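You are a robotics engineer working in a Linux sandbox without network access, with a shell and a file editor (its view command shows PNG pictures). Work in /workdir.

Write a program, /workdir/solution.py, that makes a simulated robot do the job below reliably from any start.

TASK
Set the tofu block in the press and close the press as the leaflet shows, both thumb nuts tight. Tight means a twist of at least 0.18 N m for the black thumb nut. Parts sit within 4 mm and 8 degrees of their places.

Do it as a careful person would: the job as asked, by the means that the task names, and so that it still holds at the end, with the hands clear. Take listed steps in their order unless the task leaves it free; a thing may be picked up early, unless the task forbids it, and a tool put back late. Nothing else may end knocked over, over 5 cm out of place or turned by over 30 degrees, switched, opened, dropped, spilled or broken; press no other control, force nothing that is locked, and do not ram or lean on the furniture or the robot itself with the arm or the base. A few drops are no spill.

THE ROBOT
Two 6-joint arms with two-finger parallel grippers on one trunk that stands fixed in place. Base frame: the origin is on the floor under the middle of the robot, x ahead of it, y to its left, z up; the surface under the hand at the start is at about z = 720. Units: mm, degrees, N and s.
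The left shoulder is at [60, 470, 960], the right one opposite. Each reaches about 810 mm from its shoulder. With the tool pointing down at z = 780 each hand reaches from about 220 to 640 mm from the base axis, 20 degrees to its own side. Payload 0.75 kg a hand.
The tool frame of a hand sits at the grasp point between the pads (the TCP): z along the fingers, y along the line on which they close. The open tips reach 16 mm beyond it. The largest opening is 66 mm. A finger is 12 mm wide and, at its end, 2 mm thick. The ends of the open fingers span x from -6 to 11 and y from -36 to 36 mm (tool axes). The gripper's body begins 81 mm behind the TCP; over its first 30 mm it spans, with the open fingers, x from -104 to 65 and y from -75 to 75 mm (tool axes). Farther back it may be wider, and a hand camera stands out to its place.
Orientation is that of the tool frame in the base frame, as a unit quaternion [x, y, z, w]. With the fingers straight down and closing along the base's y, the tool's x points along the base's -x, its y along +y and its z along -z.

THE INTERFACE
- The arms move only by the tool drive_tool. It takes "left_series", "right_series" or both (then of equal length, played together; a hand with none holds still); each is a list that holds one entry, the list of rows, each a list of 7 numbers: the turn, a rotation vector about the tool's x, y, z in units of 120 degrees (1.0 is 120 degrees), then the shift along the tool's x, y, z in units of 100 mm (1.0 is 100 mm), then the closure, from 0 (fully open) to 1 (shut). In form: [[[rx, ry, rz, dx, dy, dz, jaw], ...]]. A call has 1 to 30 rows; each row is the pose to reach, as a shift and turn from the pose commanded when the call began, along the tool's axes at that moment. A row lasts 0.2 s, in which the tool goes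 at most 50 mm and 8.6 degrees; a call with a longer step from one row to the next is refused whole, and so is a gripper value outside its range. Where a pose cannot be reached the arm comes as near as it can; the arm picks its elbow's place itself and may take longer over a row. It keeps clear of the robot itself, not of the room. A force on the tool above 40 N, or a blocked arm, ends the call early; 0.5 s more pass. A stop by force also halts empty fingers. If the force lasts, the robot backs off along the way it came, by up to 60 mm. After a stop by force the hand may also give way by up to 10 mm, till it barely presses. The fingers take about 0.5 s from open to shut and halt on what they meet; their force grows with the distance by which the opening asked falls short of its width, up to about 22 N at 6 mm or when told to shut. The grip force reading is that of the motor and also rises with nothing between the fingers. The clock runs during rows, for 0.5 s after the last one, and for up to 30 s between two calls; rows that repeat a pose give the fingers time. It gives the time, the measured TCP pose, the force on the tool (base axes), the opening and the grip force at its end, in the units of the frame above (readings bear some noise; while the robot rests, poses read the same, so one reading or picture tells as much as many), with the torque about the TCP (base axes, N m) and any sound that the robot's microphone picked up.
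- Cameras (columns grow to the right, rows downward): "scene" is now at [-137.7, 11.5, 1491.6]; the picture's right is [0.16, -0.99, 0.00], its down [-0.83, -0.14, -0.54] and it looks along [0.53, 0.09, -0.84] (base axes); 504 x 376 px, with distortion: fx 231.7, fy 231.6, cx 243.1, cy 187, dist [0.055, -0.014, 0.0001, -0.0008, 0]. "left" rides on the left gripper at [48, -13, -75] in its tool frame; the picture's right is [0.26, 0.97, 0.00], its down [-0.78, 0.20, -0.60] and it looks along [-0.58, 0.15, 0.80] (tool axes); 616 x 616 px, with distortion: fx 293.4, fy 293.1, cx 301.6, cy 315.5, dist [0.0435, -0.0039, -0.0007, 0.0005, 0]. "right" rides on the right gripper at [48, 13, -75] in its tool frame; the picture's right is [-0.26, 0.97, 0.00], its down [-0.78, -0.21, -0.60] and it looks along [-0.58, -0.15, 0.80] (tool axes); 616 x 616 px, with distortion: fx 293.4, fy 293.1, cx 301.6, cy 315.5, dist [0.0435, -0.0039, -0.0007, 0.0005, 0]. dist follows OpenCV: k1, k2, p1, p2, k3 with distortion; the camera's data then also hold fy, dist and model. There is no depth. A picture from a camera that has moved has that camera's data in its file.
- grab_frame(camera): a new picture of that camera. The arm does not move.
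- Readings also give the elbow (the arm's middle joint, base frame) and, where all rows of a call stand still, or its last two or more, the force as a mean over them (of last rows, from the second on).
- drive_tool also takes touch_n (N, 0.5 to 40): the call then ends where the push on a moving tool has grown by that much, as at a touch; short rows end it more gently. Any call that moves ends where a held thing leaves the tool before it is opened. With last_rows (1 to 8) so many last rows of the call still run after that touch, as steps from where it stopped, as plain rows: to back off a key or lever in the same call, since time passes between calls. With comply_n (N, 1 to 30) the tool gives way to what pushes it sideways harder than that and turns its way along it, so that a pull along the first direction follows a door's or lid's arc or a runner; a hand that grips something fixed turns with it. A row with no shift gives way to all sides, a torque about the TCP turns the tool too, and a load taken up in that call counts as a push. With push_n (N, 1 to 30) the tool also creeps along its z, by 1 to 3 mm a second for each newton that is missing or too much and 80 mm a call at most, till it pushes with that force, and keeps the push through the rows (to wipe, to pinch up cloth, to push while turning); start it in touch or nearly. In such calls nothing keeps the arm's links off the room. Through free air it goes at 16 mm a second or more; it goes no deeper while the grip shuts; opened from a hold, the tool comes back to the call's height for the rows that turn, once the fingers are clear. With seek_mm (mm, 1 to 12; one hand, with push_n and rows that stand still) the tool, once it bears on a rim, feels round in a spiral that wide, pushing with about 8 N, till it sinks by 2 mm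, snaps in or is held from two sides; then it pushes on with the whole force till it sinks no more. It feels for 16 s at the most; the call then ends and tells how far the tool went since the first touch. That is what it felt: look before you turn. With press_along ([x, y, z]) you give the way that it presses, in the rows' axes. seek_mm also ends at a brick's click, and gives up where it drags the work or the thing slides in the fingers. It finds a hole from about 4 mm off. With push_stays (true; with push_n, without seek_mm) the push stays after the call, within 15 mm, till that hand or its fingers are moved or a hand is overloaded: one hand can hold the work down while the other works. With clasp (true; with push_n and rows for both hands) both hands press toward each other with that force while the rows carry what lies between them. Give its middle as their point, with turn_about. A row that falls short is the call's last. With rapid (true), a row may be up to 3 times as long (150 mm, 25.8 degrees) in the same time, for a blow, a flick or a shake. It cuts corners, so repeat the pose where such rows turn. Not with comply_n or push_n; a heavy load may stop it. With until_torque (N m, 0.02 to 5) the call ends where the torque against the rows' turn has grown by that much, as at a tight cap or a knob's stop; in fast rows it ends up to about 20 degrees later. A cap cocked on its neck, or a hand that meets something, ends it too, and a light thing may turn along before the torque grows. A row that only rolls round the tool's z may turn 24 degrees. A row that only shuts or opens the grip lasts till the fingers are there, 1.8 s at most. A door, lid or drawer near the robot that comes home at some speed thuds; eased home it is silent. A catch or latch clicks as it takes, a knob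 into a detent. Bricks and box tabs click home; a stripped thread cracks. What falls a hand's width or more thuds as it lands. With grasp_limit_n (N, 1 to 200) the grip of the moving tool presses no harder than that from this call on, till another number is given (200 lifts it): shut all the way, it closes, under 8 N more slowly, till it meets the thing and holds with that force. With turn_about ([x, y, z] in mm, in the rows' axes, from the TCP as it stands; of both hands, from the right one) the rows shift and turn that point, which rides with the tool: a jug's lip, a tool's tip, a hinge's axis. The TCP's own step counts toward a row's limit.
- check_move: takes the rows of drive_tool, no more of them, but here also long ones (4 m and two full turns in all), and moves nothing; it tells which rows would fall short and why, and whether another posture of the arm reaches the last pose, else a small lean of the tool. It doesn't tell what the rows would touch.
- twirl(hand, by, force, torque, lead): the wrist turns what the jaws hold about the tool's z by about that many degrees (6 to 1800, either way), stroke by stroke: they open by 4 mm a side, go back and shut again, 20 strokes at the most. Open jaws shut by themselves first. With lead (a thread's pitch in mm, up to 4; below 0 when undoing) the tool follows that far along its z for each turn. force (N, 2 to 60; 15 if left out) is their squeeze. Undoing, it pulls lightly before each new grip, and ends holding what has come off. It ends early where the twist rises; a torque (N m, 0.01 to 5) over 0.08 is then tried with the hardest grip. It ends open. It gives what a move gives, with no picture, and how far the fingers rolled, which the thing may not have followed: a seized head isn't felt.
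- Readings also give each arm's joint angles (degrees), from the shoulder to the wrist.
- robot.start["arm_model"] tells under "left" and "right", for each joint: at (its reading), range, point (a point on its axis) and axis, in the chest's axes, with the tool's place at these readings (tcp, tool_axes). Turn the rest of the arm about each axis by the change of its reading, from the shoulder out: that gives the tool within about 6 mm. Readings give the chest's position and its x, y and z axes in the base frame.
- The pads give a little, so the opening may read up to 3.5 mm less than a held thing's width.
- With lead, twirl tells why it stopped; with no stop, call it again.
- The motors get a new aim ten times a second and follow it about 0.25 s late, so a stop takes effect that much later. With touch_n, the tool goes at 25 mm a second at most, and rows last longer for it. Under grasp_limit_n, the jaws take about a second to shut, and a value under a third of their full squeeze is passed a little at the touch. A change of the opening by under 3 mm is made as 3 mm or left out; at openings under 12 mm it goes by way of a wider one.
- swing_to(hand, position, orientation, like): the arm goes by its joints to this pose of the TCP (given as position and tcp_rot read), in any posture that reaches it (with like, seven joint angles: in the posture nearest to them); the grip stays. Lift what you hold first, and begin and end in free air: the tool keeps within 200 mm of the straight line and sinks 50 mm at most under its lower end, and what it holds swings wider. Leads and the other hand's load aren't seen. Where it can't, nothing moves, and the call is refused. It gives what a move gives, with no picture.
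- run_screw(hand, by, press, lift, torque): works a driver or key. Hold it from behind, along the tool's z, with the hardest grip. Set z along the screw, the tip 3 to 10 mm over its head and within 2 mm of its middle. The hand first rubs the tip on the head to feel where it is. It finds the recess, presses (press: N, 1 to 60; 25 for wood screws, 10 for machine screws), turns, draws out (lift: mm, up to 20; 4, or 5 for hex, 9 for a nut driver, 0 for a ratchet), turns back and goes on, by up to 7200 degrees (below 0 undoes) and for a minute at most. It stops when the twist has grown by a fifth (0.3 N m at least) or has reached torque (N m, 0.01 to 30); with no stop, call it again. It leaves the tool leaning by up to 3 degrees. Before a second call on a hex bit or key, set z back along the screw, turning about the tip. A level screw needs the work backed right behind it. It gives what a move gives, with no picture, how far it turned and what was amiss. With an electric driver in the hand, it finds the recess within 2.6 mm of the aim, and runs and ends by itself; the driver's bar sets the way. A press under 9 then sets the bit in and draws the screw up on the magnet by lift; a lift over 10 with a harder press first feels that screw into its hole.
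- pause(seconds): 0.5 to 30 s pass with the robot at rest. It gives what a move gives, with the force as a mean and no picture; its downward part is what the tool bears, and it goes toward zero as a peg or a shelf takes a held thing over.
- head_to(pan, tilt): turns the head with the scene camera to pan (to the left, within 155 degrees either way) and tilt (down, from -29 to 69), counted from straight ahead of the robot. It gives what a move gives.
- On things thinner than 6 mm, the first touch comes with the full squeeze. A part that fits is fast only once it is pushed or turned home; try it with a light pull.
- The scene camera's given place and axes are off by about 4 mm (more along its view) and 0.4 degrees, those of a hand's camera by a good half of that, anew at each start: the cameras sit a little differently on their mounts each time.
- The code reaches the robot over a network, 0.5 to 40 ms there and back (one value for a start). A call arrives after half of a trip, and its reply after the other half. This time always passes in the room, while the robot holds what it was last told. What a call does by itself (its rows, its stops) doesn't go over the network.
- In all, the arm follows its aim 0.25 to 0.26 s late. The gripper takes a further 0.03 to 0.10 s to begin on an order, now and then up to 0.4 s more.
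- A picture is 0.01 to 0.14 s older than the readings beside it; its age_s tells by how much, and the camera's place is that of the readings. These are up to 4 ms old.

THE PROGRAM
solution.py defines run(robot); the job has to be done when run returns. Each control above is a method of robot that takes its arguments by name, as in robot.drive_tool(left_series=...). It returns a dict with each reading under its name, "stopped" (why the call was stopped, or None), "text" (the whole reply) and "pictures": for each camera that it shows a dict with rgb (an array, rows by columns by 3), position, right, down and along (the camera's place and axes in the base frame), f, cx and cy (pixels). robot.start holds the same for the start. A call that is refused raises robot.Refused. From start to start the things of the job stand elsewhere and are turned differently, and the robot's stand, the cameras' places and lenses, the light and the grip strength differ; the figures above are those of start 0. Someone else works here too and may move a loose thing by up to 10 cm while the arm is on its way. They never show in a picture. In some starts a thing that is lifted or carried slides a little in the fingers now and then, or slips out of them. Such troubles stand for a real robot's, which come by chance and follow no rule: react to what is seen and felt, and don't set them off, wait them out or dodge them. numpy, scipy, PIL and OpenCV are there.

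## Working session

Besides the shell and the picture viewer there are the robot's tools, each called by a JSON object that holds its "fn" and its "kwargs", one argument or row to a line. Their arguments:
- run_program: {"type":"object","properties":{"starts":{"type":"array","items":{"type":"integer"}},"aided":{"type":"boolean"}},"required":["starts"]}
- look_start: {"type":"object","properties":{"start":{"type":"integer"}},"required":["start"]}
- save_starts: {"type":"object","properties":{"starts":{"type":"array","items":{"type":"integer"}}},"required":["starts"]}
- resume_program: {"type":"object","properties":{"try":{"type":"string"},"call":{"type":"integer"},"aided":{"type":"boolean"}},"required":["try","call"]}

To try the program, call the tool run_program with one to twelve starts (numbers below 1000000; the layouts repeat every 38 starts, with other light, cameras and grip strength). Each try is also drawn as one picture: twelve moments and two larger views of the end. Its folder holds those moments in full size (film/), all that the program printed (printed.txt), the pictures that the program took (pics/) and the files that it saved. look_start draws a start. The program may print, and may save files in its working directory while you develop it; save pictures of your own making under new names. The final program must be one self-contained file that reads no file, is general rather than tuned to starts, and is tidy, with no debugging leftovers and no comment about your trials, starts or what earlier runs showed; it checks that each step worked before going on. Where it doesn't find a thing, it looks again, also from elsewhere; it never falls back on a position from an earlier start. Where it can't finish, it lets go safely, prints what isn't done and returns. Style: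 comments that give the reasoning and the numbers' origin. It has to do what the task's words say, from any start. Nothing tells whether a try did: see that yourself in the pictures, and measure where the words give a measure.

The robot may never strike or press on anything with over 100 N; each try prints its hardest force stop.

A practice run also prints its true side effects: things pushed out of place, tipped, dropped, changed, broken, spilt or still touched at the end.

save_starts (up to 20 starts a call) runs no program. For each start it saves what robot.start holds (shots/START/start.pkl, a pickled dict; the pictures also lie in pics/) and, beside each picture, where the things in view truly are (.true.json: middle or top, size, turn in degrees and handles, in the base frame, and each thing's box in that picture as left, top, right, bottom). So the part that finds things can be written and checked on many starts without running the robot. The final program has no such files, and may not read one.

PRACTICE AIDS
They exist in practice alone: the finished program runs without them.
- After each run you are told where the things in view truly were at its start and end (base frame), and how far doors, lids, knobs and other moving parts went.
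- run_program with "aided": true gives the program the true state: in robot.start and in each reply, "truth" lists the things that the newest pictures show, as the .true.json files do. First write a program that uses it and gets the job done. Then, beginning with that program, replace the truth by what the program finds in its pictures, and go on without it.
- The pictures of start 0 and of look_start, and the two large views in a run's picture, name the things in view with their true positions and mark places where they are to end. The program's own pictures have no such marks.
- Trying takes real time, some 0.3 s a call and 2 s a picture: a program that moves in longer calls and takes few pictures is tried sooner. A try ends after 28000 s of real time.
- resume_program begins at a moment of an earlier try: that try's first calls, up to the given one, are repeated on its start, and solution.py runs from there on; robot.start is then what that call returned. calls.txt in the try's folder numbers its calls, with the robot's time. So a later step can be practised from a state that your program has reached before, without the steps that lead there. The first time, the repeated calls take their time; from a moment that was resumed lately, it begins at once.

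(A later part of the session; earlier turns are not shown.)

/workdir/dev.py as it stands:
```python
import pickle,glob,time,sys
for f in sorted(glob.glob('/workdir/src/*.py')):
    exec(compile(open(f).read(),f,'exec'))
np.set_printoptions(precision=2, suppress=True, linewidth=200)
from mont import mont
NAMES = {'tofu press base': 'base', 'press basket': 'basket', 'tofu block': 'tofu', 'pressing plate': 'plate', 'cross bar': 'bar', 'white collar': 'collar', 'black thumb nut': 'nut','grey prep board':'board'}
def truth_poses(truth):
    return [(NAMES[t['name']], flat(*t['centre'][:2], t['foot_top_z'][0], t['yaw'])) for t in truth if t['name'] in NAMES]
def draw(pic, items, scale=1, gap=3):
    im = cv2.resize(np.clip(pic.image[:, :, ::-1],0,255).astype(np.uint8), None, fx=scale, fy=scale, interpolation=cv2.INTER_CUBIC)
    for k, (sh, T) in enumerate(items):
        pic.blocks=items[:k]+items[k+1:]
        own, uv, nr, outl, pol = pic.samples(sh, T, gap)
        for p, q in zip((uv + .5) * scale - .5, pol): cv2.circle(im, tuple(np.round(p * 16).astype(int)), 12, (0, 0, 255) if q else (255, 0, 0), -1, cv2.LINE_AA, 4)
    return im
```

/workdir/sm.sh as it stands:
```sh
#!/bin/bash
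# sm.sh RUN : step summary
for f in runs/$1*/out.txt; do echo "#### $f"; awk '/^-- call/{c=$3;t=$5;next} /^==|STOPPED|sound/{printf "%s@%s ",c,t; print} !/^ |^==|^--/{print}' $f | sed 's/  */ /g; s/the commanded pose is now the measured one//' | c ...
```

{"fn": "run_program", "kwargs": {
  "starts": [12,14,17,19,20,22],
  "aided": true
}}

```text
start 12: the program ran to its end; ended at 543 s after 276 calls; force stops 0; side effects: press tofu broken; picture: runs/032_start12/film.png
truly, at the start (base frame, mm): press basket middle [447.0, 302.0, 752.0], turned 169.0 degrees; tofu block middle [312.0, 273.0, 747.0], turned -54.0 degrees; pressing plate middle [336.0, 91.0, 743.0], turned 59.0 degrees; cross bar middle [437.0, -205.0, 745.0], turned -90.0 degrees; white collar middle [282.0, -19.0, 734.0], turned -65.0 degrees; white collar middle [386.0, -282.0, 734.0], turned -129.0 degrees; black thumb nut middle [256.0, -270.0, 740.0], turned -98.0 degrees; black thumb nut middle [303.0, -109.0, 740.0], turned -167.0 degrees; grey prep board middle [407.0, 20.0, 729.0], turned -90.0 degrees; tofu press base middle [487.0, 20.0, 782.0], turned -90.0 degrees; tofu press leaflet middle [738.0, -5.0, 853.0], turned -90.0 degrees
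truly, at the end (base frame, mm): press basket middle [438.0, 38.0, 760.0], turned -91.0 degrees; tofu block middle [342.0, 235.0, 747.0], turned -44.0 degrees; pressing plate middle [479.0, 248.0, 743.0], turned 147.0 degrees; cross bar middle [437.0, -205.0, 745.0], turned -90.0 degrees; white collar middle [282.0, -19.0, 734.0], turned -65.0 degrees; white collar middle [386.0, -282.0, 734.0], turned -129.0 degrees; black thumb nut middle [256.0, -270.0, 740.0], turned -98.0 degrees; black thumb nut middle [303.0, -109.0, 740.0], turned -167.0 degrees; black sign middle [268.0, -565.0, 762.0], turned -90.0 degrees; red pusher middle [342.0, 590.0, 763.0], turned -90.0 degrees; sign foot middle [267.0, -565.0, 731.0], turned -90.0 degrees; toothpick cup middle [267.0, -670.0, 755.0], turned 90.0 degrees; green napkin middle [471.0, -605.0, 738.0], its own corners [[543.0, -727.0, 721.0], [516.0, -637.0, 721.0], [410.0, -557.0, 722.0], [541.0, -621.0, 721.0]], 21% lying open; black wiper cage middle [362.0, 700.0, 750.0], turned -90.0 degrees; cone strainer middle [497.0, 690.0, 756.0], turned -90.0 degrees
calls 276 pics 74 sim 543 real 864 cpu 207 {'swing_to': 27, 'head_to': 1, 'grab_frame': 125, 'drive_tool': 456}

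start 14: the program ran to its end; ended at 968 s after 500 calls; force stops 0; side effects: none; picture: runs/032_start14/film.png
truly, at the start (base frame, mm): press basket middle [453.0, 253.0, 752.0], turned -19.0 degrees; tofu block middle [304.0, 284.0, 747.0], turned 168.0 degrees; pressing plate middle [293.0, 176.0, 743.0], turned 55.0 degrees; cross bar middle [437.0, -205.0, 745.0], turned -90.0 degrees; white collar middle [276.0, -130.0, 734.0], turned 150.0 degrees; white collar middle [512.0, -261.0, 734.0], turned -94.0 degrees; black thumb nut middle [385.0, 35.0, 740.0], turned -178.0 degrees; black thumb nut middle [341.0, -288.0, 740.0], turned -172.0 degrees; grey prep board middle [407.0, 20.0, 729.0], turned -90.0 degrees; tofu press base middle [487.0, 20.0, 782.0], turned -90.0 degrees; tofu press leaflet middle [728.0, 28.0, 853.0], turned -100.0 degrees
truly, at the end (base frame, mm): press basket middle [448.0, 30.0, 760.0], turned -90.0 degrees; tofu block middle [448.0, 30.0, 759.0], turned 90.0 degrees; pressing plate middle [447.0, 29.0, 791.0], turned -90.0 degrees; cross bar middle [447.0, 31.0, 811.0], turned -90.0 degrees; white collar middle [447.0, -45.0, 822.0], turned -79.0 degrees; black thumb nut middle [447.0, 106.0, 845.0], turned -21.0 degrees; black thumb nut middle [448.0, -46.0, 845.0], turned -49.0 degrees; black sign middle [268.0, -565.0, 762.0], turned -90.0 degrees; red pusher middle [342.0, 590.0, 763.0], turned -90.0 degrees; sign foot middle [267.0, -565.0, 731.0], turned -90.0 degrees; toothpick cup middle [267.0, -670.0, 755.0], turned 90.0 degrees; green napkin middle [471.0, -605.0, 738.0], its own corners [[543.0, -727.0, 721.0], [516.0, -637.0, 721.0], [410.0, -557.0, 722.0], [541.0, -621.0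, 721.0]], 21% lying open; black wiper cage middle [362.0, 700.0, 750.0], turned -90.0 degrees; cone strainer middle [497.0, 690.0, 756.0], turned -90.0 degrees
calls 500 pics 139 sim 968 real 1553 cpu 298 {'swing_to': 58, 'head_to': 1, 'grab_frame': 212, 'drive_tool': 935}

start 17: the program ran to its end; ended at 1007 s after 523 calls; force stops 0; side effects: none; picture: runs/032_start17/film.png
truly, at the start (base frame, mm): press basket middle [428.0, 197.0, 752.0], turned 85.0 degrees; tofu block middle [279.0, 208.0, 747.0], turned -5.0 degrees; pressing plate middle [308.0, 73.0, 743.0], turned -32.0 degrees; cross bar middle [437.0, -205.0, 745.0], turned -90.0 degrees; white collar middle [266.0, -57.0, 734.0], turned -18.0 degrees; white collar middle [265.0, -231.0, 734.0], turned 168.0 degrees; black thumb nut middle [298.0, -278.0, 740.0], turned 101.0 degrees; black thumb nut middle [513.0, -166.0, 740.0], turned 174.0 degrees; grey prep board middle [407.0, 20.0, 729.0], turned -90.0 degrees; tofu press base middle [487.0, 20.0, 782.0], turned -90.0 degrees; tofu press leaflet middle [729.0, -42.0, 853.0], turned -99.0 degrees
truly, at the end (base frame, mm): press basket middle [435.0, 29.0, 760.0], turned 88.0 degrees; tofu block middle [434.0, 29.0, 759.0], turned -92.0 degrees; pressing plate middle [434.0, 30.0, 791.0], turned -92.0 degrees; cross bar middle [436.0, 29.0, 811.0], turned -92.0 degrees; white collar middle [438.0, 104.0, 822.0], turned -40.0 degrees; white collar middle [433.0, -48.0, 822.0], turned 170.0 degrees; black thumb nut middle [433.0, -48.0, 845.0], turned 12.0 degrees; black thumb nut middle [438.0, 104.0, 845.0], turned -144.0 degrees; black sign middle [268.0, -565.0, 762.0], turned -90.0 degrees;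 red pusher middle [342.0, 590.0, 763.0], turned -90.0 degrees; sign foot middle [267.0, -565.0, 731.0], turned -90.0 degrees; toothpick cup middle [267.0, -670.0, 755.0], turned 90.0 degrees; green napkin middle [471.0, -605.0, 738.0], its own corners [[543.0, -727.0, 721.0], [516.0, -637.0, 721.0], [410.0, -557.0, 722.0], [541.0, -621.0, 721.0]], 21% lying open; black wiper cage middle [362.0, 700.0, 750.0], turned -90.0 degrees; cone strainer middle [497.0, 690.0, 756.0], turned -90.0 degrees
calls 523 pics 145 sim 1007 real 1637 cpu 334 {'swing_to': 70, 'head_to': 1, 'grab_frame': 214, 'drive_tool': 977}

start 19: the program ran to its end; ended at 762 s after 401 calls; force stops 0; side effects: none; picture: runs/032_start19/film.png
truly, at the start (base frame, mm): press basket middle [515.0, 247.0, 752.0], turned -47.0 degrees; tofu block middle [337.0, 264.0, 747.0], turned -136.0 degrees; pressing plate middle [285.0, 102.0, 743.0], turned 177.0 degrees; cross bar middle [437.0, -155.0, 745.0], turned -90.0 degrees; white collar middle [375.0, -218.0, 734.0], turned 110.0 degrees; white collar middle [276.0, -21.0, 734.0], turned 90.0 degrees; black thumb nut middle [533.0, -126.0, 740.0], turned 14.0 degrees; black thumb nut middle [272.0, 30.0, 740.0], turned 178.0 degrees; grey prep board middle [407.0, 70.0, 729.0], turned -90.0 degrees; tofu press base middle [487.0, 70.0, 782.0], turned -90.0 degrees; tofu press leaflet middle [727.0, 101.0, 853.0], turned -93.0 degrees
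truly, at the end (base frame, mm): press basket middle [413.0, 56.0, 760.0], turned -89.0 degrees; tofu block middle [411.0, 56.0, 759.0], turned 91.0 degrees; pressing plate middle [413.0, 57.0, 791.0], turned 91.0 degrees; cross bar middle [412.0, 56.0, 811.0], turned -89.0 degrees; white collar middle [423.0, -187.0, 740.0], turned 166.0 degrees; white collar middle [412.0, 132.0, 822.0], turned -82.0 degrees; black thumb nut middle [533.0, -126.0, 740.0], turned 14.0 degrees; black thumb nut middle [272.0, 30.0, 740.0], turned 178.0 degrees; black sign middle [268.0, -515.0, 762.0], turned -90.0 degrees; sign foot middle [267.0, -515.0, 731.0], turned -90.0 degrees; toothpick cup middle [267.0, -620.0, 755.0], turned 90.0 degrees; red pusher middle [342.0, 640.0, 763.0], turned -90.0 degrees; green napkin middle [471.0, -555.0, 738.0], its own corners [[544.0, -677.0, 721.0], [516.0, -587.0, 721.0], [410.0, -507.0, 722.0], [541.0, -571.0, 721.0]], 21% lying open; black wiper cage middle [362.0, 750.0, 750.0], turned -90.0 degrees; cone strainer middle [497.0, 740.0, 756.0], turned -90.0 degrees
calls 401 pics 106 sim 762 real 1193 cpu 237 {'swing_to': 54, 'head_to': 1, 'grab_frame': 182, 'drive_tool': 671}

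start 20: the program ran to its end; ended at 591 s after 316 calls; force stops 0; side effects: none; picture: runs/032_start20/film.png
truly, at the start (base frame, mm): press basket middle [481.0, 321.0, 752.0], turned 171.0 degrees; tofu block middle [292.0, 342.0, 747.0], turned -76.0 degrees; pressing plate middle [276.0, 192.0, 743.0], turned -122.0 degrees; cross bar middle [437.0, -155.0, 745.0], turned -90.0 degrees; white collar middle [293.0, 48.0, 734.0], turned 96.0 degrees; white collar middle [366.0, -12.0, 734.0], turned -18.0 degrees; black thumb nut middle [496.0, -234.0, 740.0], turned -84.0 degrees; black thumb nut middle [261.0, -41.0, 740.0], turned 47.0 degrees; grey prep board middle [407.0, 70.0, 729.0], turned -90.0 degrees; tofu press base middle [487.0, 70.0, 782.0], turned -90.0 degrees; tofu press leaflet middle [719.0, 5.0, 853.0], turned -88.0 degrees; red pusher middle [342.0, 640.0, 763.0], turned -90.0 degrees
truly, at the end (base frame, mm): press basket middle [413.0, 57.0, 760.0], turned -89.0 degrees; tofu block middle [413.0, 57.0, 759.0], turned 91.0 degrees; pressing plate middle [413.0, 57.0, 791.0], turned 91.0 degrees; cross bar middle [411.0, 59.0, 811.0], turned -88.0 degrees; white collar middle [293.0, 48.0, 734.0], turned 96.0 degrees; white collar middle [317.0, 57.0, 734.0], turned -5.0 degrees; black thumb nut middle [496.0, -234.0, 740.0], turned -84.0 degrees; black thumb nut middle [261.0, -41.0, 740.0], turned 47.0 degrees; black sign middle [268.0, -515.0, 762.0], turned -90.0 degrees; sign foot middle [267.0, -515.0, 731.0], turned -90.0 degrees; toothpick cup middle [267.0, -620.0, 755.0], turned 90.0 degrees; red pusher middle [342.0, 640.0, 763.0], turned -90.0 degrees; green napkin middle [471.0, -555.0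, 738.0], its own corners [[544.0, -677.0, 721.0], [516.0, -587.0, 721.0], [410.0, -507.0, 722.0], [541.0, -571.0, 721.0]], 21% lying open; black wiper cage middle [362.0, 750.0, 750.0], turned -90.0 degrees; cone strainer middle [497.0, 740.0, 756.0], turned -90.0 degrees
calls 316 pics 82 sim 592 real 952 cpu 188 {'swing_to': 45, 'head_to': 1, 'grab_frame': 129, 'drive_tool': 539}

start 22: the program ran to its end; ended at 633 s after 351 calls; force stops 0; side effects: none; picture: runs/032_start22/film.png
truly, at the start (base frame, mm): press basket middle [515.0, 230.0, 752.0], turned -94.0 degrees; tofu block middle [408.0, 234.0, 747.0], turned -176.0 degrees; pressing plate middle [428.0, 62.0, 743.0], turned -98.0 degrees; cross bar middle [487.0, -205.0, 745.0], turned -90.0 degrees; white collar middle [574.0, -228.0, 734.0], turned 0.0 degrees; white collar middle [368.0, 166.0, 734.0], turned -40.0 degrees; black thumb nut middle [309.0, 102.0, 740.0], turned -69.0 degrees; black thumb nut middle [306.0, -90.0, 740.0], turned 96.0 degrees; grey prep board middle [457.0, 20.0, 729.0], turned -90.0 degrees; tofu press base middle [537.0, 20.0, 782.0], turned -90.0 degrees
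truly, at the end (base frame, mm): press basket middle [437.0, 31.0, 760.0], turned -89.0 degrees; tofu block middle [438.0, 29.0, 759.0], turned -89.0 degrees; pressing plate middle [436.0, 31.0, 791.0], turned 91.0 degrees; cross bar middle [438.0, 31.0, 811.0], turned 91.0 degrees; white collar middle [439.0, -45.0, 822.0], turned 163.0 degrees; white collar middle [403.0, 101.0, 742.0], turned -41.0 degrees; black thumb nut middle [309.0, 102.0, 740.0], turned -69.0 degrees; black thumb nut middle [306.0, -90.0, 740.0], turned 96.0 degrees; black sign middle [318.0, -565.0, 762.0], turned -90.0 degrees; sign foot middle [317.0, -565.0, 731.0], turned -90.0 degrees; red pusher middle [392.0, 590.0, 763.0], turned -90.0 degrees; toothpick cup middle [317.0, -670.0, 755.0], turned 90.0 degrees; black wiper cage middle [412.0, 700.0, 750.0], turned -90.0 degrees; green napkin middle [521.0, -605.0, 738.0], its own corners [[593.0, -727.0, 721.0], [566.0, -637.0, 721.0], [460.0, -557.0, 722.0], [591.0, -621.0, 721.0]], 21% lying open; cone strainer middle [547.0, 690.0, 756.0], turned -90.0 degrees
calls 351 pics 89 sim 633 real 992 cpu 168 {'swing_to': 55, 'head_to': 1, 'grab_frame': 147, 'drive_tool': 583}
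```

```bash
cd /workdir; ./sm.sh 032 | cut -c1-130
```

```text
#### runs/032_start12/out.txt
28@55.3 == aside plate left 0 [411. 197. 729.]
50@94.8 == base left 36 [443. 33. 729.]
64@122.6 == install basket left 6 [-34. 32. 43. 180. -0. 0.]
64@122.6 == DROP basket from [425. 229. 813.] tilt 20
64@122.6 == SETBACK dropped 1
84@174.4 == install basket left 6 [-34. -32. 43. 180. -0. 0.]
108@209.1 == seated basket [ 0.1 -0. -0.4 0.2 0. 179.8]
108@209.1 == install tofu left 24 [ -2. 0. 31. 180. -0. 0.]
108@209.1 [115] drive_tool STOPPED: stopped in row 6 (left hand): the held thing left the tool; 
108@209.1 [117] drive_tool STOPPED: stopped in row 3 (left hand): the held thing left the tool; 
108@209.1 == DROP tofu from [355. 199. 833.] tilt 5
108@209.1 == SETBACK dropped 2
131@249.6 == search tofu
131@249.6 == SETBACK the tofu is nowhere to be seen
178@370.0 == search tofu
213@463.8 == aside plate left 16 [483. 233. 729.]
213@463.8 [223] drive_tool STOPPED: stopped in row 6 (left hand): the held thing left the tool; 
213@463.8 == SETBACK the left arm was stopped in row 6 (left hand): the held thing left the tool; 
233@497.6 == aside plate left 0 [483. 245. 729.]
252@519.2 == SETBACK no hand gets at the tofu
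   (x4 more)
the tofu is not in its place; the plate is not in its place; the bar is not in its place; the collar is not in its place; the coll
#### runs/032_start14/out.txt
28@57.6 == aside nut left 0 [494. 340. 729.]
49@95.8 == base left 36 [441. 34. 728.]
64@127.5 == install basket left 6 [-34. -32. 43. 180. -0. 0.]
64@127.5 == DROP basket from [418. 190. 794.] tilt 7
64@127.5 == SETBACK dropped 1
84@174.6 == install basket left 6 [-34. 32. 43. 180. -0. 0.]
104@203.8 == seated basket [-0.5 0.3 -0.3 0.2 -0.1 -0.4]
104@203.8 == install tofu left 26 [ -2. 0. 31. 180. -0. 0.]
104@203.8 == DROP tofu from [333. 232. 835.] tilt 15
104@203.8 == SETBACK dropped 2
122@237.9 == install tofu left 39 [ -2. 0. 31. 180. -0. 0.]
142@271.6 == seated tofu [-0.1 0.1 -1.4 0.5 0.8 0.1]
142@271.6 == install plate left 3 [ -2. 0. 26. 180. -0. 0.]
142@271.6 == SETBACK the plate is not as it was
153@288.3 == search plate
155@291.9 == install plate left 8 [ -2. 0. 26. 180. -0. 0.]
155@291.9 == DROP plate from [382. 72. 833.] tilt 5
155@291.9 == SETBACK dropped 3
174@338.3 == install plate left 9 [ -2. 0. 26. 180. -0. 0.]
194@371.6 == seated plate [ -1.1 -0.2 2. -0. 0.8 -179.9]
194@371.6 == install bar right 17 [ 7. 0. 12. -0. -162. -0.]
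194@371.6 [208] sound ['heard: thud']
194@371.6 == DROP bar from [ 431. -151. 887.] tilt 10
194@371.6 == SETBACK dropped 4
216@410.7 == install bar right 26 [-10. 0. 11. 174. -0. 47.]
240@456.2 == seated bar [ 0.5 -0.7 -0.4 -0.1 0. 0.3]
240@456.2 == install collar right 21 [ 2. 0. 19. 0. 180. 0.]
240@456.2 [252] sound ['heard: thud']
240@456.2 == DROP collar from [ 483. -193. 882.] tilt 12
240@456.2 == SETBACK dropped 5
260@490.4 == install collar left 34 [ 2. 8. 17. 97. -127. 21.]
260@490.4 [273] sound ['heard: thud']
260@490.4 == DROP collar from [319. -64. 882.] tilt 4
260@490.4 == SETBACK dropped 6
281@525.0 == install collar left 25 [ 0. -0. 19. 107. 139. -6.]
281@525.0 == SETBACK the collar is not as it was
289@544.1 == install collar right 21 [ 2. 0. 19. 0. 180. 0.]
311@578.3 == seated collar [ 0.8 -0.1 0.1 -0. -0. -75.3]
311@578.3 == install collar left 28 [ 1. 5. 18. 104. -135. 11.]
335@618.6 == seated collar [-0.7 -0.8 0.1 -0. 0.2 90. ]
335@618.6 == install nut right 2 [ 0. 0. 22. 0. 180. 0.]
335@618.6 [348] sound ['heard: thud']
335@618.6 == DROP nut from [ 378. -185. 879.] tilt 4
335@618.6 == SETBACK dropped 7
356@661.9 == search nut
361@670.1 == install nut left 0 [ 0. 0. 22. 180. -0. 0.]
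361@670.1 [374] sound ['heard: thud']
361@670.1 == DROP nut from [478. 256. 878.] tilt 12
361@670.1 == SETBACK dropped 8
382@714.3 == right nut left 187 178 88
399@762.0 == right nut left 12 90 0
417@802.6 == install nut left 0 [ 0. 0. 22. 0. 180. 0.]
439@849.1 == right nut left 12 91 0
454@888.2 == aside nut left 2 [282. 47. 728.]
473@916.9 == install nut right 2 [ 0. 0. 22. 0. 180. 0.]
a nut is not tight; a nut is not tight
#### runs/032_start17/out.txt
27@47.1 == base left 36 [441. 31. 729.]
44@79.9 == install basket left 6 [-34. 32. 43. 180. -0. 0.]
44@79.9 == DROP basket from [490. 119. 795.] tilt 0
44@79.9 == SETBACK dropped 1
63@120.7 == search basket
65@123.4 == aside basket left 0 [468. 240. 729.]
85@176.9 == base right 36 [441. 31. 729.]
102@212.4 == install basket left 5 [-34. 32. 43. 180. -0. 0.]
123@249.7 == seated basket [ 0. 0.2 -0.2 0.1 -0. 0.1]
123@249.7 == install tofu left 25 [ -2. 0. 31. 180. -0. 0.]
123@249.7 [132] drive_tool STOPPED: stopped in row 6 (left hand): the held thing left the tool; 
123@249.7 [132] sound ['heard: thud']
123@249.7 == SETBACK the left arm was stopped in row 6 (left hand): the held thing left the tool; 
141@277.7 == install tofu left 33 [ 2. 0. 31. 0. 180. 0.]
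164@320.2 == seated tofu [ 0.2 1.2 -0.4 -0.1 0. -0.2]
164@320.2 == install plate left 5 [ -2. 0. 26. 180. -0. 0.]
164@320.2 [176] sound ['heard: thud']
164@320.2 == DROP plate from [358. 62. 834.] tilt 8
164@320.2 == SETBACK dropped 3
184@361.3 == install plate left 12 [ -2. 0. 26. 180. -0. 0.]
184@361.3 == SETBACK the plate is not as it was
195@381.3 == search plate
197@383.4 == install plate left 9 [ -2. 0. 26. 180. -0. 0.]
217@423.8 == seated plate [ 1.1 1. 0.2 0.5 -0.3 -0. ]
217@423.8 == install bar right 15 [ 7. 0. 12. -0. -162. -0.]
217@423.8 == DROP bar from [ 441. -158. 889.] tilt 18
217@423.8 == SETBACK dropped 4
239@469.3 == install bar right 21 [ -7. 0. 12. 178. -0. 28.]
261@507.0 == seated bar [ 1.6 -0.7 0.7 0. -0.2 -0.2]
261@507.0 == install collar right 20 [ -1. 2. 19. 156. -90. 0.]
261@507.0 [273] sound ['heard: thud']
261@507.0 == DROP collar from [ 340. -159. 884.] tilt 20
261@507.0 == SETBACK dropped 5
281@539.5 == install collar right 20 [ 2. 0. 19. 0. 180. 0.]
303@573.6 == seated collar [ 1. 0.2 0.4 -0. -0.1 -74.9]
303@573.6 == install collar left 17 [ -1. -1. 19. 166. 69. 0.]
303@573.6 [317] sound ['heard: thud']
303@573.6 == DROP collar from [338. 15. 886.] tilt 15
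303@573.6 == SETBACK dropped 6
325@608.9 == install collar left 17 [ -1. 1. 19. 166. -69. 0.]
347@639.4 == seated collar [-0.6 0.5 0.2 -0.1 -0. 30. ]
347@639.4 == install nut right 0 [ 0. 0. 22. 0. 180. 0.]
347@639.4 [360] sound ['heard: thud']
347@639.4 == DROP nut from [ 353. -185. 879.] tilt 4
347@639.4 == SETBACK dropped 7
368@681.9 == search nut
373@688.5 == aside nut right 0 [314. -24. 728.]
392@728.8 == install nut left 0 [ 0. 0. 22. 180. -0. 0.]
392@728.8 [405] sound ['heard: thud']
392@728.8 == DROP nut from [371. 34. 878.] tilt 3
392@728.8 == SETBACK dropped 8
413@768.3 == aside nut right 14 [278. -48. 728.]
413@768.3 == SETBACK the nut is not as it was
422@792.6 == install nut left 13 [ 0. 0. 22. 180. -0. 0.]
446@846.6 == right nut left 188 179 86
462@883.9 == right nut left 7 90 2
480@930.6 == aside nut left 0 [277. 47. 728.]
499@960.5 == install nut right 0 [ 0. 0. 22. 90. -156. -0.]
a nut is not tight; a nut is not tight
#### runs/032_start19/out.txt
27@48.9 == aside plate left 0 [427. 347. 729.]
48@81.3 == base left 36 [412. 55. 729.]
63@108.0 == install basket left 8 [ 34. -32. 43. 0. 180. 0.]
63@108.0 == SETBACK the basket is not as it was
76@132.9 == install basket left 12 [ -32. 32. 43. -180. 0. 9.]
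76@132.9 == SETBACK the basket is not as it was
84@147.0 == search basket
86@148.8 == install basket left 6 [-34. -32. 43. 180. -0. 0.]
86@148.8 == DROP basket from [404. 176. 794.] tilt 3
86@148.8 == SETBACK dropped 1
106@206.5 == install basket left 7 [-34. -32. 43. 180. -0. 0.]
125@233.1 == seated basket [-0.2 0. -0.3 0. -0.2 0.3]
125@233.1 == install tofu left 22 [ 2. 0. 31. 0. 180. 0.]
125@233.1 [137] sound ['heard: thud']
125@233.1 == DROP tofu from [370. 161. 833.] tilt 11
125@233.1 == SETBACK dropped 2
145@268.5 == install tofu left 26 [ -2. 0. 31. 180. -0. 0.]
167@312.4 == seated tofu [ -0. 1.5 -0.4 0.3 0.1 179.9]
167@312.4 == install plate left 2 [ -2. 0. 26. 180. -0. 0.]
167@312.4 == DROP plate from [428. 295. 833.] tilt 12
167@312.4 == SETBACK dropped 3
187@349.0 == install plate left 11 [ -2. 0. 26. 180. -0. 0.]
206@376.6 == seated plate [ 1.1 -0.3 1.2 -0.2 -0.2 0.1]
206@376.6 == install bar right 17 [ -7. 0. 12. 178. -0. 28.]
206@376.6 == DROP bar from [421. -56. 887.] tilt 14
206@376.6 == SETBACK dropped 4
227@417.2 == install bar right 27 [ 2. 0. 11. 174. -0. 47.]
227@417.2 == SETBACK the bar is not as it was
234@432.5 == install bar right 37 [ 14. 0. 11. 174. -0. 47.]
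255@464.6 == seated bar [-0.4 -0.1 -0.3 0. 0.1 0.1]
255@464.6 == install collar right 20 [ 2. 0. 19. 0. 180. 0.]
255@464.6 [266] sound ['heard: thud']
255@464.6 == DROP collar from [ 394. -132. 883.] tilt 19
255@464.6 == SETBACK dropped 5
274@496.2 == search collar
301@562.4 == install collar left 19 [ -1. -2. 19. 156. 90. 0.]
301@562.4 [314] sound ['heard: thud']
301@562.4 == DROP collar from [322. 34. 882.] tilt 7
301@562.4 == SETBACK dropped 6
322@609.5 == search collar
355@695.2 == install collar left 25 [ -2. 1. 19. 174. -47. 0.]
378@735.7 == seated collar [ -0.4 -0.2 0.1 -0.1 0. 105.2]
378@735.7 == SETBACK no hand gets at the collar
   (x4 more)
the collar is not in its place; the nut is not in its place; the nut is not in its place; a nut is not tight; a nut is not tight
#### runs/032_start20/out.txt
27@48.6 == aside collar right 0 [ 356. -107. 729.]
47@79.0 == base left 36 [411. 58. 729.]
64@111.2 == install basket left 2 [-34. 32. 43. 180. -0. 0.]
64@111.2 == DROP basket from [459. 256. 783.] tilt 20
64@111.2 == SETBACK dropped 1
85@159.3 == install basket left 6 [-34. 32. 43. 180. -0. 0.]
105@188.4 == seated basket [ -0.9 -0.5 -0.5 -0.2 -0. 179.9]
105@188.4 == install tofu left 25 [ -2. 0. 31. 180. -0. 0.]
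105@188.4 [116] sound ['heard: thud']
105@188.4 == DROP tofu from [308. 303. 832.] tilt 5
105@188.4 == SETBACK dropped 2
124@225.1 == install tofu left 30 [ 2. 0. 31. 0. 180. 0.]
147@268.5 == seated tofu [ 0.2 -0.7 -0.5 1. 0.6 -179.9]
147@268.5 == install plate left 0 [ -2. 0. 26. 180. -0. 0.]
147@268.5 [155] drive_tool STOPPED: stopped in row 5 (left hand): the held thing left the tool; 
147@268.5 == SETBACK the left arm was stopped in row 5 (left hand): the held thing left the tool; 
165@292.4 == install plate left 6 [ 2. 0. 26. 0. 180. 0.]
187@328.0 == seated plate [ -0.2 -0.8 0.6 0. 0. 180. ]
187@328.0 == install bar right 19 [ -7. 0. 12. 178. -0. 28.]
187@328.0 [200] sound ['heard: thud']
187@328.0 == DROP bar from [435. -96. 886.] tilt 19
187@328.0 == SETBACK dropped 4
208@370.0 == install bar right 22 [-10. 0. 11. 174. -0. 47.]
229@401.0 == seated bar [0.9 0.3 0.5 0. 0.1 0.3]
229@401.0 == install collar right 22 [ 1. 2. 19. 110. -143. -0.]
229@401.0 [241] sound ['heard: thud']
229@401.0 == DROP collar from [414. -17. 884.] tilt 5
229@401.0 == SETBACK dropped 5
249@440.4 == search collar
253@453.3 == aside collar right 54 [297. 13. 729.]
272@516.7 == install collar left 20 [ -1. -1. 19. 166. 69. 0.]
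272@516.7 [285] sound ['heard: thud']
272@516.7 == DROP collar from [347. 74. 885.] tilt 21
272@516.7 == SETBACK dropped 6
293@558.9 == SETBACK no hand gets at the collar
   (x4 more)
the collar is not in its place; the collar is not in its place; the nut is not in its place; the nut is not in its place; a nut is
#### runs/032_start22/out.txt
27@50.8 == aside plate right 19 [ 356. -198. 729.]
49@89.3 == base left 36 [437. 26. 729.]
66@126.3 == install basket left 6 [-34. -32. 43. 180. -0. 0.]
66@126.3 == DROP basket from [476. 188. 789.] tilt 12
66@126.3 == SETBACK dropped 1
86@170.3 == install basket left 7 [ 34. -32. 43. 0. 180. 0.]
106@202.6 == seated basket [-0.6 -0.7 -0.4 -0.1 -0.2 -0.1]
106@202.6 == install tofu left 26 [ 2. 0. 31. 0. 180. 0.]
106@202.6 == DROP tofu from [413. 165. 833.] tilt 9
106@202.6 == SETBACK dropped 2
124@234.0 == install tofu left 31 [ 2. 0. 31. 0. 180. 0.]
145@268.5 == seated tofu [-2. -0.3 -0.4 -0. 0.1 0. ]
145@268.5 == install plate right 18 [ -7. 0. 24. 178. -0. 28.]
145@268.5 [158] sound ['heard: thud']
145@268.5 == DROP plate from [ 368. -142. 833.] tilt 22
145@268.5 == SETBACK dropped 3
166@310.3 == install plate right 25 [ -7. 0. 24. 178. -0. 28.]
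187@345.0 == seated plate [ 0.1 0.5 2.2 -0.1 -0. -0. ]
187@345.0 == install bar right 20 [ 7. 0. 12. -0. -162. -0.]
187@345.0 [199] sound ['heard: thud']
187@345.0 == DROP bar from [ 463. -109. 889.] tilt 11
187@345.0 == SETBACK dropped 4
207@385.9 == right bar right 12 164 180
225@417.0 == install bar right 33 [ 10. 0. 17. -0. -150. -0.]
250@465.4 == seated bar [ 0.6 0.9 0.4 -0.2 -0. -179.8]
250@465.4 == install collar right 20 [ 1. 2. 19. 110. -143. -0.]
250@465.4 [262] sound ['heard: thud']
250@465.4 == DROP collar from [ 508. -141. 884.] tilt 20
250@465.4 == SETBACK dropped 5
270@499.9 == install collar right 20 [ 1. -1. 19. 69. 166. 0.]
270@499.9 == SETBACK the collar is not as it was
278@515.4 == install collar right 20 [ 2. 0. 19. 0. 180. 0.]
278@515.4 == SETBACK the collar is not as it was
285@528.5 == install collar right 24 [ 3. -2. 19. -45. -168. -2.]
307@566.7 == seated collar [ 0.7 -0. 0.3 -0.1 -0.1 45.2]
307@566.7 == install collar left 32 [ -2. 8. 17. 129. -99. 28.]
307@566.7 [321] sound ['heard: thud']
307@566.7 == DROP collar from [429. 99. 883.] tilt 5
307@566.7 == SETBACK dropped 6
329@602.5 == SETBACK no hand gets at the collar
   (x4 more)
the collar is not in its place; the nut is not in its place; the nut is not in its place; a nut is not tight; a nut is not tight
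```

```bash
cd /workdir && sed -n '/call 108/,/call 213/p' runs/032_start12/out.txt | cut -c1-260; sed -n '108,130p' runs/032_start12/trace.txt | cut -c1-200
```

```text
-- call 108 t 209.1
== seated basket [  0.1  -0.   -0.4   0.2   0.  179.8]
-- call 108 t 209.1
== install tofu left 24 [ -2.   0.  31. 180.  -0.   0.]
  pic33 [111] l z853 base0.73 boar0.88 bar0.96 plat0.97 tofu1.00 bask0.94
  pic34 [113] l z791 base0.69 boar0.87 bar0.92 plat0.98 tofu1.00 bask0.77
   sink [ 0.48 -0.32] 1.1
   [115] drive_tool STOPPED: stopped in row 6 (left hand): the held thing left the tool; the commanded pose is now the measured one
   [117] drive_tool STOPPED: stopped in row 3 (left hand): the held thing left the tool; the commanded pose is now the measured one
   gripped 43.9 3.7
  pic35 [121] l z788 base0.64 boar0.90 plat0.98 tofu0.88 bask0.72 | held [ -2.1   0.4  30.6 177.4  -0.2   0.1] rel [232.6 129.1  27.7  36.5   2.8] true [232.8 129.1  29.   37. ]
== DROP tofu from [355. 199. 833.] tilt 5
== SETBACK dropped 2
  pic36 [127] l z924 base0.81 boar0.88 bar0.97 plat0.35! tofu0.69! bask0.99 || tofu est [355. 199. 747.   0.] true [[338, 227, 751, 4]]
-- call 131 t 249.6
== search tofu
  pic37 [136] l z915 base0.81 boar0.99 plat0.71 tofu0.68! bask0.96 || tofu est [339. 235. 747.   0.] true [[338, 227, 751, 4]]
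  pic38 [141] l z914 base0.97 boar1.00 plat0.70 tofu0.59! bask0.88 || tofu est [339. 235. 747.   0.] true [[338, 227, 751, 4]]
  pic39 [147] l z914 base0.73 boar0.68 bar0.80 plat0.82 tofu0.46! bask0.96 nut0.91 nut0.93 coll0.71 || tofu est [339. 235. 747.   0.] true [[338, 227, 751, 4]]
  pic40 [151] r z913 boar0.92 bar0.95 nut0.80 || tofu est None true [[338, 227, 751, 4]]
  pic41 [153] r z916 boar0.95 bar0.98 || tofu est None true [[338, 227, 751, 4]]
  pic42 [155] r z916 base0.99 boar0.98 bar0.99 bask0.93 || tofu est None true [[338, 227, 751, 4]]
  pic43 [157] r z913 base0.86 boar0.93 bar0.99 bask0.91 nut0.85 nut0.84 coll0.96 || tofu est None true [[338, 227, 751, 4]]
  pic44 [159] r z913 base0.89 boar0.96 bar1.00 plat0.81 bask0.98 nut0.88 coll0.92 || tofu est None true [[338, 227, 751, 4]]
  pic45 [161] r z915 base0.98 boar0.99 bar0.98 bask0.96 || tofu est None true [[338, 227, 751, 4]]
  pic46 [164] l z915 base0.92 boar0.96 bar0.68 plat0.99 bask0.98 || tofu est None true [[338, 227, 751, 4]]
  pic47 [166] l z914 base0.84 boar0.88 bar0.98 plat0.64 bask0.97 coll0.77 || tofu est None true [[338, 227, 751, 4]]
  pic48 [168] l z914 base0.73 boar0.93 plat0.71 bask0.96 || tofu est None true [[338, 227, 751, 4]]
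  pic49 [170] l z915 base0.95 boar0.93 plat0.86 bask0.92 || tofu est None true [[338, 227, 751, 4]]
  pic50 [172] l z914 boar0.91 plat0.95 || tofu est None true [[338, 227, 751, 4]]
  pic51 [174] l z914 boar0.88 || tofu est None true [[338, 227, 751, 4]]
== SETBACK the tofu is nowhere to be seen
-- call 178 t 370.0
== search tofu
  pic52 [186] l z915 base0.98 boar1.00 plat0.71 tofu0.59! bask0.96 || tofu est [339. 235. 747.   0.] true [[338, 227, 751, 4]]
  pic53 [192] l z915 base0.67 boar0.65 bar0.77 plat0.81 tofu0.53! bask0.96 nut0.90 nut0.94 coll0.80 || tofu est [339. 235. 747.   0.] true [[338, 227, 751, 4]]
  pic54 [196] r z916 boar0.91 bar1.00 nut0.79 || tofu est None true [[338, 227, 751, 4]]
  pic55 [198] r z914 boar0.95 bar0.98 || tofu est None true [[338, 227, 751, 4]]
  pic56 [200] r z914 base0.99 boar0.96 bar0.98 bask0.93 || tofu est None true [[338, 227, 751, 4]]
  pic57 [202] r z914 base0.86 boar0.97 bar1.00 bask0.91 nut0.87 nut0.83 coll0.98 || tofu est None true [[338, 227, 751, 4]]
  pic58 [204] r z915 base0.83 boar0.97 bar1.00 plat0.80 bask0.99 nut0.83 coll0.86 || tofu est None true [[338, 227, 751, 4]]
  pic59 [206] r z915 base0.98 boar0.99 bar0.71 bask0.97 || tofu est None true [[338, 227, 751, 4]]
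  pic60 [209] l z914 base0.91 boar0.95 bar0.64 plat1.00 bask0.97 || tofu est None true [[338, 227, 751, 4]]
  pic61 [211] l z912 base0.83 boar0.88 bar0.96 plat0.63 bask0.97 coll0.82 || tofu est None true [[338, 227, 751, 4]]
  pic62 [213] l z915 base0.80 boar0.97 plat0.71 bask0.96 || tofu est None true [[338, 227, 751, 4]]
-- call 213 t 463.8
176 368.3 real 1.4 left rows 2 [316.8, 395.8, 914.0] F [-0.4, -0.2, -0.5] M [0.02, -0.06, -0.04] open 66.0 grip 0.1 pics 0
178 370.0 real 0.9 right rows 2 [293.5, -420.4, 1002.2] F [-1.9, -0.3, -0.9] M [-0.01, 0.08, 0.0] open 66.0 grip 0.1 pics 0
179 371.5 real 1.5 left rows 5 [295.8, 437.1, 999.8] F [-0.1, -0.8, -2.6] M [0.02, -0.06, 0.02] open 66.0 grip 0.0 pics 0
180 372.6 real 1.0 right rows 3 [296.0, -421.9, 1001.3] F [-1.4, -0.1, -0.6] M [0.0, 0.08, -0.02] open 66.0 grip 0.1 pics 0
182 374.5 real 1.4 left rows 3 [295.8, 435.6, 1000.8] F [2.6, -0.7, 0.0] M [0.0, -0.07, 0.03] open 66.0 grip 0.1 pics 0
183 375.7 real 0.9 right rows 3 [294.8, -421.2, 1001.8] F [-0.9, -0.2, -1.0] M [0.02, -0.05, -0.01] open 66.0 grip 0.1 pics 0
185 379.5 real 2.9 left rows 12 [337.3, 242.4, 914.4] F [-3.4, 2.0, 0.3] M [0.05, 0.11, -0.01] open 66.0 grip 0.1 pics 0
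187 388.3 real 6.2 left rows 11 [294.9, 434.9, 999.7] F [3.1, -1.0, 1.4] M [-0.08, -0.1, 0.04] open 66.0 grip 0.2 pics 0
188 389.4 real 0.9 right rows 3 [296.8, -420.8, 1003.2] F [0.3, -0.3, 0.2] M [-0.07, 0.07, 0.02] open 66.0 grip 0.0 pics 0
190 394.8 real 4.2 left rows 20 [328.0, 282.7, 933.5] F [-2.5, 2.4, -1.0] M [0.08, 0.09, 0.01] open 66.0 grip 0.1 pics 0
191 396.9 real 1.6 left rows 7 [337.3, 240.7, 914.8] F [-2.2, 2.2, -0.6] M [0.06, 0.05, -0.01] open 66.0 grip 0.0 pics 0
193 410.6 real 11.0 left rows 20 [303.1, 393.9, 984.5] F [3.1, -1.0, -0.1] M [-0.07, -0.08, -0.04] open 66.0 grip 0.2 pics 0
194 412.4 real 2.8 left rows 6 [295.0, 434.2, 999.4] F [3.8, -0.7, 0.6] M [-0.02, -0.06, 0.0] open 66.0 grip 0.0 pics 0
195 414.1 real 1.7 right rows 6 [316.5, -384.6, 917.2] F [0.3, 0.1, 1.3] M [-0.04, 0.07, -0.01] open 66.0 grip 0.1 pics 0
197 418.3 real 4.1 right rows 9 [496.5, -386.6, 916.3] F [-4.4, 0.0, 0.0] M [0.04, -0.08, -0.01] open 66.0 grip 0.0 pics 0
199 423.2 real 4.4 right rows 7 [496.0, -237.6, 916.5] F [-2.9, -1.9, -1.3] M [0.02, -0.06, -0.01] open 66.0 grip 0.1 pics 0
201 427.5 real 3.4 right rows 9 [317.5, -236.5, 916.6] F [2.5, 2.6, 0.2] M [-0.06, 0.05, 0.01] open 66.0 grip 0.2 pics 0
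203 432.6 real 3.8 right rows 8 [316.6, -78.7, 919.3] F [-2.2, -3.0, -0.4] M [0.02, -0.01, -0.02] open 66.0 grip 0.1 pics 0
205 440.0 real 5.2 right rows 8 [486.4, -90.9, 919.4] F [-5.2, -3.2, -0.3] M [0.09, -0.07, -0.02] open 66.0 grip 0.0 pics 0
207 445.7 real 5.0 right rows 14 [296.9, -420.4, 999.6] F [2.5, 0.1, 0.7] M [0.0, -0.12, -0.01] open 66.0 grip 0.0 pics 0
208 449.0 real 3.2 left rows 14 [485.7, 98.4, 914.1] F [-4.5, 4.8, -0.8] M [-0.06, -0.12, 0.05] open 66.0 grip 0.1 pics 0
210 454.5 real 4.3 left rows 8 [320.6, 87.9, 912.1] F [3.4, -3.7, 1.3] M [0.12, 0.06, -0.01] open 66.0 grip 0.0 pics 0
212 463.8 real 7.9 left rows 8 [320.3, 248.3, 915.4] F [2.8, -3.5, 0.1] M [0.07, 0.08, 0.0] open 66.0 grip 0.1 pics 0
```

```bash
cd /workdir && for s in 19 20 22; do echo "#### $s"; grep -n "||" runs/032_start$s/out.txt | grep coll | tail -22 | sed 's/\(pic[0-9]* \[[0-9]*\] . z[0-9]*\).*\(coll[0-9.!]*\)\? ||/\1 ||/' | cut -c1-220; done
```

```text
#### 19
173:  pic84 [308] l z764 || collar est [274. -21. 732. 117.] true [[423, -187, 740, 90], [276, -21, 734, 0]]
176:  pic85 [312] l z777 || collar est [274. -21. 732. 117.] true [[423, -187, 740, 90], [277, -20, 765, 3]]
180:  pic86 [318] l z960 || collar est [274. -21. 732. 117.] true [[423, -187, 740, 90], [298, 5, 734, 0]]
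183:  pic87 [326] r z913 || collar est [274. -21. 732. 117.] true [[423, -187, 740, 90], [298, 5, 734, 0]]
184:  pic88 [332] r z915 || collar est [ 433. -183.  734.    0.] true [[423, -187, 740, 90], [298, 5, 734, 0]]
185:  pic89 [338] r z913 || collar est [ 433. -183.  734.    0.] true [[423, -187, 740, 90], [298, 5, 734, 0]]
186:  pic90 [340] r z914 || collar est None true [[298, 5, 734, 0]]
187:  pic91 [342] r z914 || collar est None true [[298, 5, 734, 0]]
188:  pic92 [344] r z914 || collar est None true [[423, -187, 740, 90], [298, 5, 734, 0]]
189:  pic93 [346] r z918 || collar est None true [[423, -187, 740, 90], [298, 5, 734, 0]]
190:  pic94 [348] r z915 || collar est None true [[423, -187, 740, 90], [298, 5, 734, 0]]
191:  pic95 [350] r z913 || collar est None true [[298, 5, 734, 0]]
192:  pic96 [353] l z916 || collar est None true [[423, -187, 740, 90], [298, 5, 734, 0]]
193:  pic97 [355] l z913 || collar est None true [[423, -187, 740, 90], [298, 5, 734, 0]]
196:  pic98 [358] l z828 || collar est [ 426. -193.  734.   83.] true [[298, 5, 734, 0]]
197:  pic99 [361] l z766 || collar est [ 426. -193.  734.   83.] true [[298, 5, 734, 0]]
200:  pic100 [365] l z781 || collar est [ 426. -193.  734.   83.] true [[298, 3, 767, 1]]
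201:  pic101 [368] l z885 || collar est [ 426. -193.  734.   83.] true [[412, 132, 871, 0]]
202:  pic102 [370] l z866 || collar est [ 426. -193.  734.   83.] true [[413, 132, 852, 1]]
204:  pic103 [372] l z847 || collar est [ 426. -193.  734.   83.] true [[412, 132, 833, 1]]
206:  pic104 [374] l z835 || collar est [ 426. -193.  734.   83.] true [[412, 132, 821, 1]]
207:  pic105 [378] l z896 || collar est [ 426. -193.  734.   83.] true [[412, 132, 822, 0]]
#### 20
65:  pic34 [120] l z923 || tofu est [308. 303. 747.   0.] true [[298, 337, 747, 0]]
91:  pic45 [160] l z847 || plate est [274. 194. 743.   0.] true [[277, 192, 743, 0]]
117:  pic56 [206] r z962 || bar est [ 439. -116.  748.    1.] true [[441, -141, 745, 0]]
120:  pic57 [210] r z832 || bar est [ 439. -137.  746.    1.] true [[441, -141, 745, 0]]
121:  pic58 [213] r z783 || bar est [ 439. -137.  746.    1.] true [[441, -141, 745, 0]]
144:  pic68 [247] r z966 || collar est [414. -17. 822.   0.] true [[293, 48, 734, 0], [395, -57, 734, 0]]
147:  pic69 [251] r z914 || collar est [414. -17. 822.   0.] true [[293, 48, 734, 0], [395, -57, 734, 0]]
148:  pic70 [253] r z916 || collar est [414. -17. 822.   0.] true [[293, 48, 734, 0], [395, -57, 734, 0]]
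151:  pic71 [255] r z823 || collar est [ 418. -106.  734.   85.] true [[293, 48, 734, 0], [395, -57, 734, 0]]
152:  pic72 [258] r z767 || collar est [ 419. -103.  728.  104.] true [[293, 48, 734, 0], [395, -57, 734, 0]]
155:  pic73 [262] r z779 || collar est [ 420. -104.  729.  102.] true [[293, 48, 734, 0], [397, -57, 767, 3]]
156:  pic74 [264] r z776 || collar est [ 420. -104.  729.  102.] true [[293, 48, 734, 0], [299, 11, 764, 0]]
157:  pic75 [266] r z753 || collar est [ 420. -104.  729.  102.] true [[293, 48, 734, 0], [299, 10, 741, 0]]
159:  pic76 [268] r z748 || collar est [ 420. -104.  729.  102.] true [[293, 48, 734, 0], [300, 11, 736, 0]]
160:  pic77 [272] r z804 || collar est [ 420. -104.  729.  102.] true [[293, 48, 734, 0], [300, 11, 734, 0]]
163:  pic78 [276] l z826 || collar est [ 420. -104.  729.  102.] true [[293, 48, 734, 0], [300, 11, 734, 0]]
164:  pic79 [279] l z765 || collar est [ 420. -104.  729.  102.] true [[293, 48, 734, 0], [300, 11, 734, 0]]
167:  pic80 [283] l z778 || collar est [ 420. -104.  729.  102.] true [[293, 48, 734, 0], [301, 10, 766, 1]]
171:  pic81 [289] l z958 || collar est [ 420. -104.  729.  102.] true [[293, 48, 734, 0], [317, 57, 734, 0]]
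#### 22
41:  pic23 [81] l z895 || basket est [476. 188. 752.   0.] true [[515, 218, 752, 0]]
68:  pic35 [126] l z853 || tofu est [407. 207. 747.   0.] true [[410, 208, 747, 0]]
69:  pic36 [128] l z793 || tofu est [407. 207. 747.   0.] true [[410, 208, 747, 0]]
92:  pic46 [164] r z916 || plate est [ 368. -142.  743.    0.] true [[359, -177, 743, 0]]
118:  pic57 [205] r z955 || bar est [ 463. -109.  744.    0.] true [[474, -146, 747, 6]]
131:  pic63 [229] r z821 || bar est [ 347. -268.  735.    1.] true [[350, -267, 735, 0]]
155:  pic74 [268] r z960 || collar est [ 531. -166.  734.    0.] true [[534, -165, 734, 0], [369, 159, 734, 0]]
158:  pic75 [273] r z827 || collar est [ 531. -165.  736.   13.] true [[534, -165, 734, 0], [369, 159, 734, 0]]
162:  pic76 [280] r z823 || collar est [ 533. -166.  733.   16.] true [[534, -165, 734, 0], [369, 159, 734, 0]]
166:  pic77 [287] r z826 || collar est [ 531. -166.  734.    0.] true [[534, -165, 734, 0], [369, 159, 734, 0]]
167:  pic78 [290] r z767 || collar est [ 531. -166.  734.    0.] true [[534, -165, 734, 0], [369, 159, 734, 0]]
191:  pic88 [325] l z952 || collar est [429.  99. 740.   0.] true [[439, -45, 822, 0], [403, 101, 742, 0]]
```

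```bash
cd /workdir && cat show.py; python3 show.py 032_start12 3 0.8 "[34,35,36,37,38,39]"; cp v/a.png v/b.png; python3 show.py 032_start20 3 0.8 "[68,69,70,71,72,81]" 1; python3 - <<'E'
import pickle
E
ls runs/032_start12; grep -n "^11[3-9] \|^12[0-9] " runs/032_start12/trace.txt | cut -c1-200; cat runs/032_start12/printed.txt | head
```

```text
"""show.py RUN cols scale idx [overlay=1] [crop]"""
from dev import *
log=pickle.load(open(sorted(glob.glob('runs/'+sys.argv[1]+'*/log.pkl'))[0],'rb'))
shapes={k:v[0]() for k,v in KINDS.items()}
ims=[]; sc=float(sys.argv[3]); ov=int(sys.argv[5]) if len(sys.argv)>5 else 1
for i in eval(sys.argv[4]):
    l=log[i]; d=dict(l['pic'],rgb=cv2.imdecode(l['pic']['rgb'],1)); pic=Picture(d)
    im=cv2.resize(np.clip(pic.image[:, :, ::-1],0,255).astype(np.uint8), None, fx=sc, fy=sc, interpolation=cv2.INTER_CUBIC if sc>1 else cv2.INTER_AREA)
    items=[(shapes[k],T) for k,T in l['poses'] if k!='board']+[(fingers_shape(l['opening']),l['tool'])]
    for k,(sh,T) in enumerate((items+[(shapes[k],T) for k,T in l['poses'] if k=='board'])*ov):
        pic.blocks=items[:k]+items[k+1:]
        own,uv,nr,outl,pol=pic.samples(sh,T,5/sc**.5)
        for p,q in zip((uv+.5)*sc-.5,pol): cv2.circle(im,tuple(np.round(p*16).astype(int)),10,(0,0,255) if q else (255,0,0),-1,cv2.LINE_AA,4)
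    im=cv2.rotate(im,cv2.ROTATE_180)
    if len(sys.argv)>6: x0,y0,x1,y1=[int(sc*int(a)) for a in sys.argv[6].split(',')]; im=im[y0:y1,x0:x1].copy()
    cv2.putText(im,str(i),(5,25),0,0.9,(0,255,255),2); ims.append(im)
mont(ims,'v/a.png',int(sys.argv[2]),1)
calls.txt
ck.pkl
film
film.png
log.pkl
out.txt
pics
printed.txt
solution.py
tr.pkl
trace.txt
71:114 223.6 real 2.8 left rows 8 [314.7, 274.0, 759.5] F [0.1, -0.5, 1.1] M [0.05, 0.13, 0.01] open 66.0 grip 0.0 pics 0
72:115 226.6 real 4.5 left rows 8 [314.0, 274.0, 758.5] F [-0.7, 1.2, -0.3] M [-0.09, -0.11, -0.03] open 47.9 grip 1.2 pics 0
73:117 229.1 real 2.4 left rows 3 [314.4, 273.6, 758.6] F [0.1, 0.0, -1.9] M [-0.04, -0.06, 0.02] open 43.9 grip 3.4 pics 0
74:119 230.7 real 1.1 left rows 2 [314.3, 273.1, 758.9] F [-1.1, 0.7, -1.4] M [-0.05, -0.06, 0.01] open 43.9 grip 3.7 pics 0
75:120 232.2 real 1.9 left rows 5 [314.8, 273.1, 787.9] F [-0.8, 0.3, -4.5] M [-0.09, -0.11, 0.0] open 43.9 grip 3.3 pics 0
76:122 235.6 real 4.1 left rows 7 [335.6, 235.4, 863.2] F [-2.2, 3.4, -2.4] M [-0.14, -0.07, 0.01] open 43.9 grip 3.9 pics 0
77:123 236.8 real 1.8 left rows 3 [355.7, 201.0, 864.3] F [-2.3, 3.0, -0.3] M [-0.06, -0.11, -0.04] open 58.1 grip 0.1 pics 0
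78:124 237.9 real 1.1 left rows 2 [355.7, 200.6, 864.2] F [-1.9, 2.6, 0.1] M [-0.06, -0.07, -0.01] open 66.0 grip 0.0 pics 0
79:125 239.4 real 1.3 left rows 5 [355.2, 195.1, 923.6] F [0.0, 0.3, -2.2] M [-0.04, -0.08, -0.03] open 66.0 grip 0.1 pics 0
80:126 240.3 real 0.8 left rows 2 [355.3, 194.9, 924.1] F [0.0, -0.1, -2.4] M [-0.02, -0.04, 0.0] open 66.0 grip 0.0 pics 0
81:129 248.0 real 1.4 left rows 2 [355.4, 193.9, 926.7] F [1.1, -1.3, 0.6] M [0.07, 0.11, -0.02] open 66.0 grip 0.0 pics 0
calls 276 pics 74 sim 543 real 864 cpu 207 {'swing_to': 27, 'head_to': 1, 'grab_frame': 125, 'drive_tool': 456}
```

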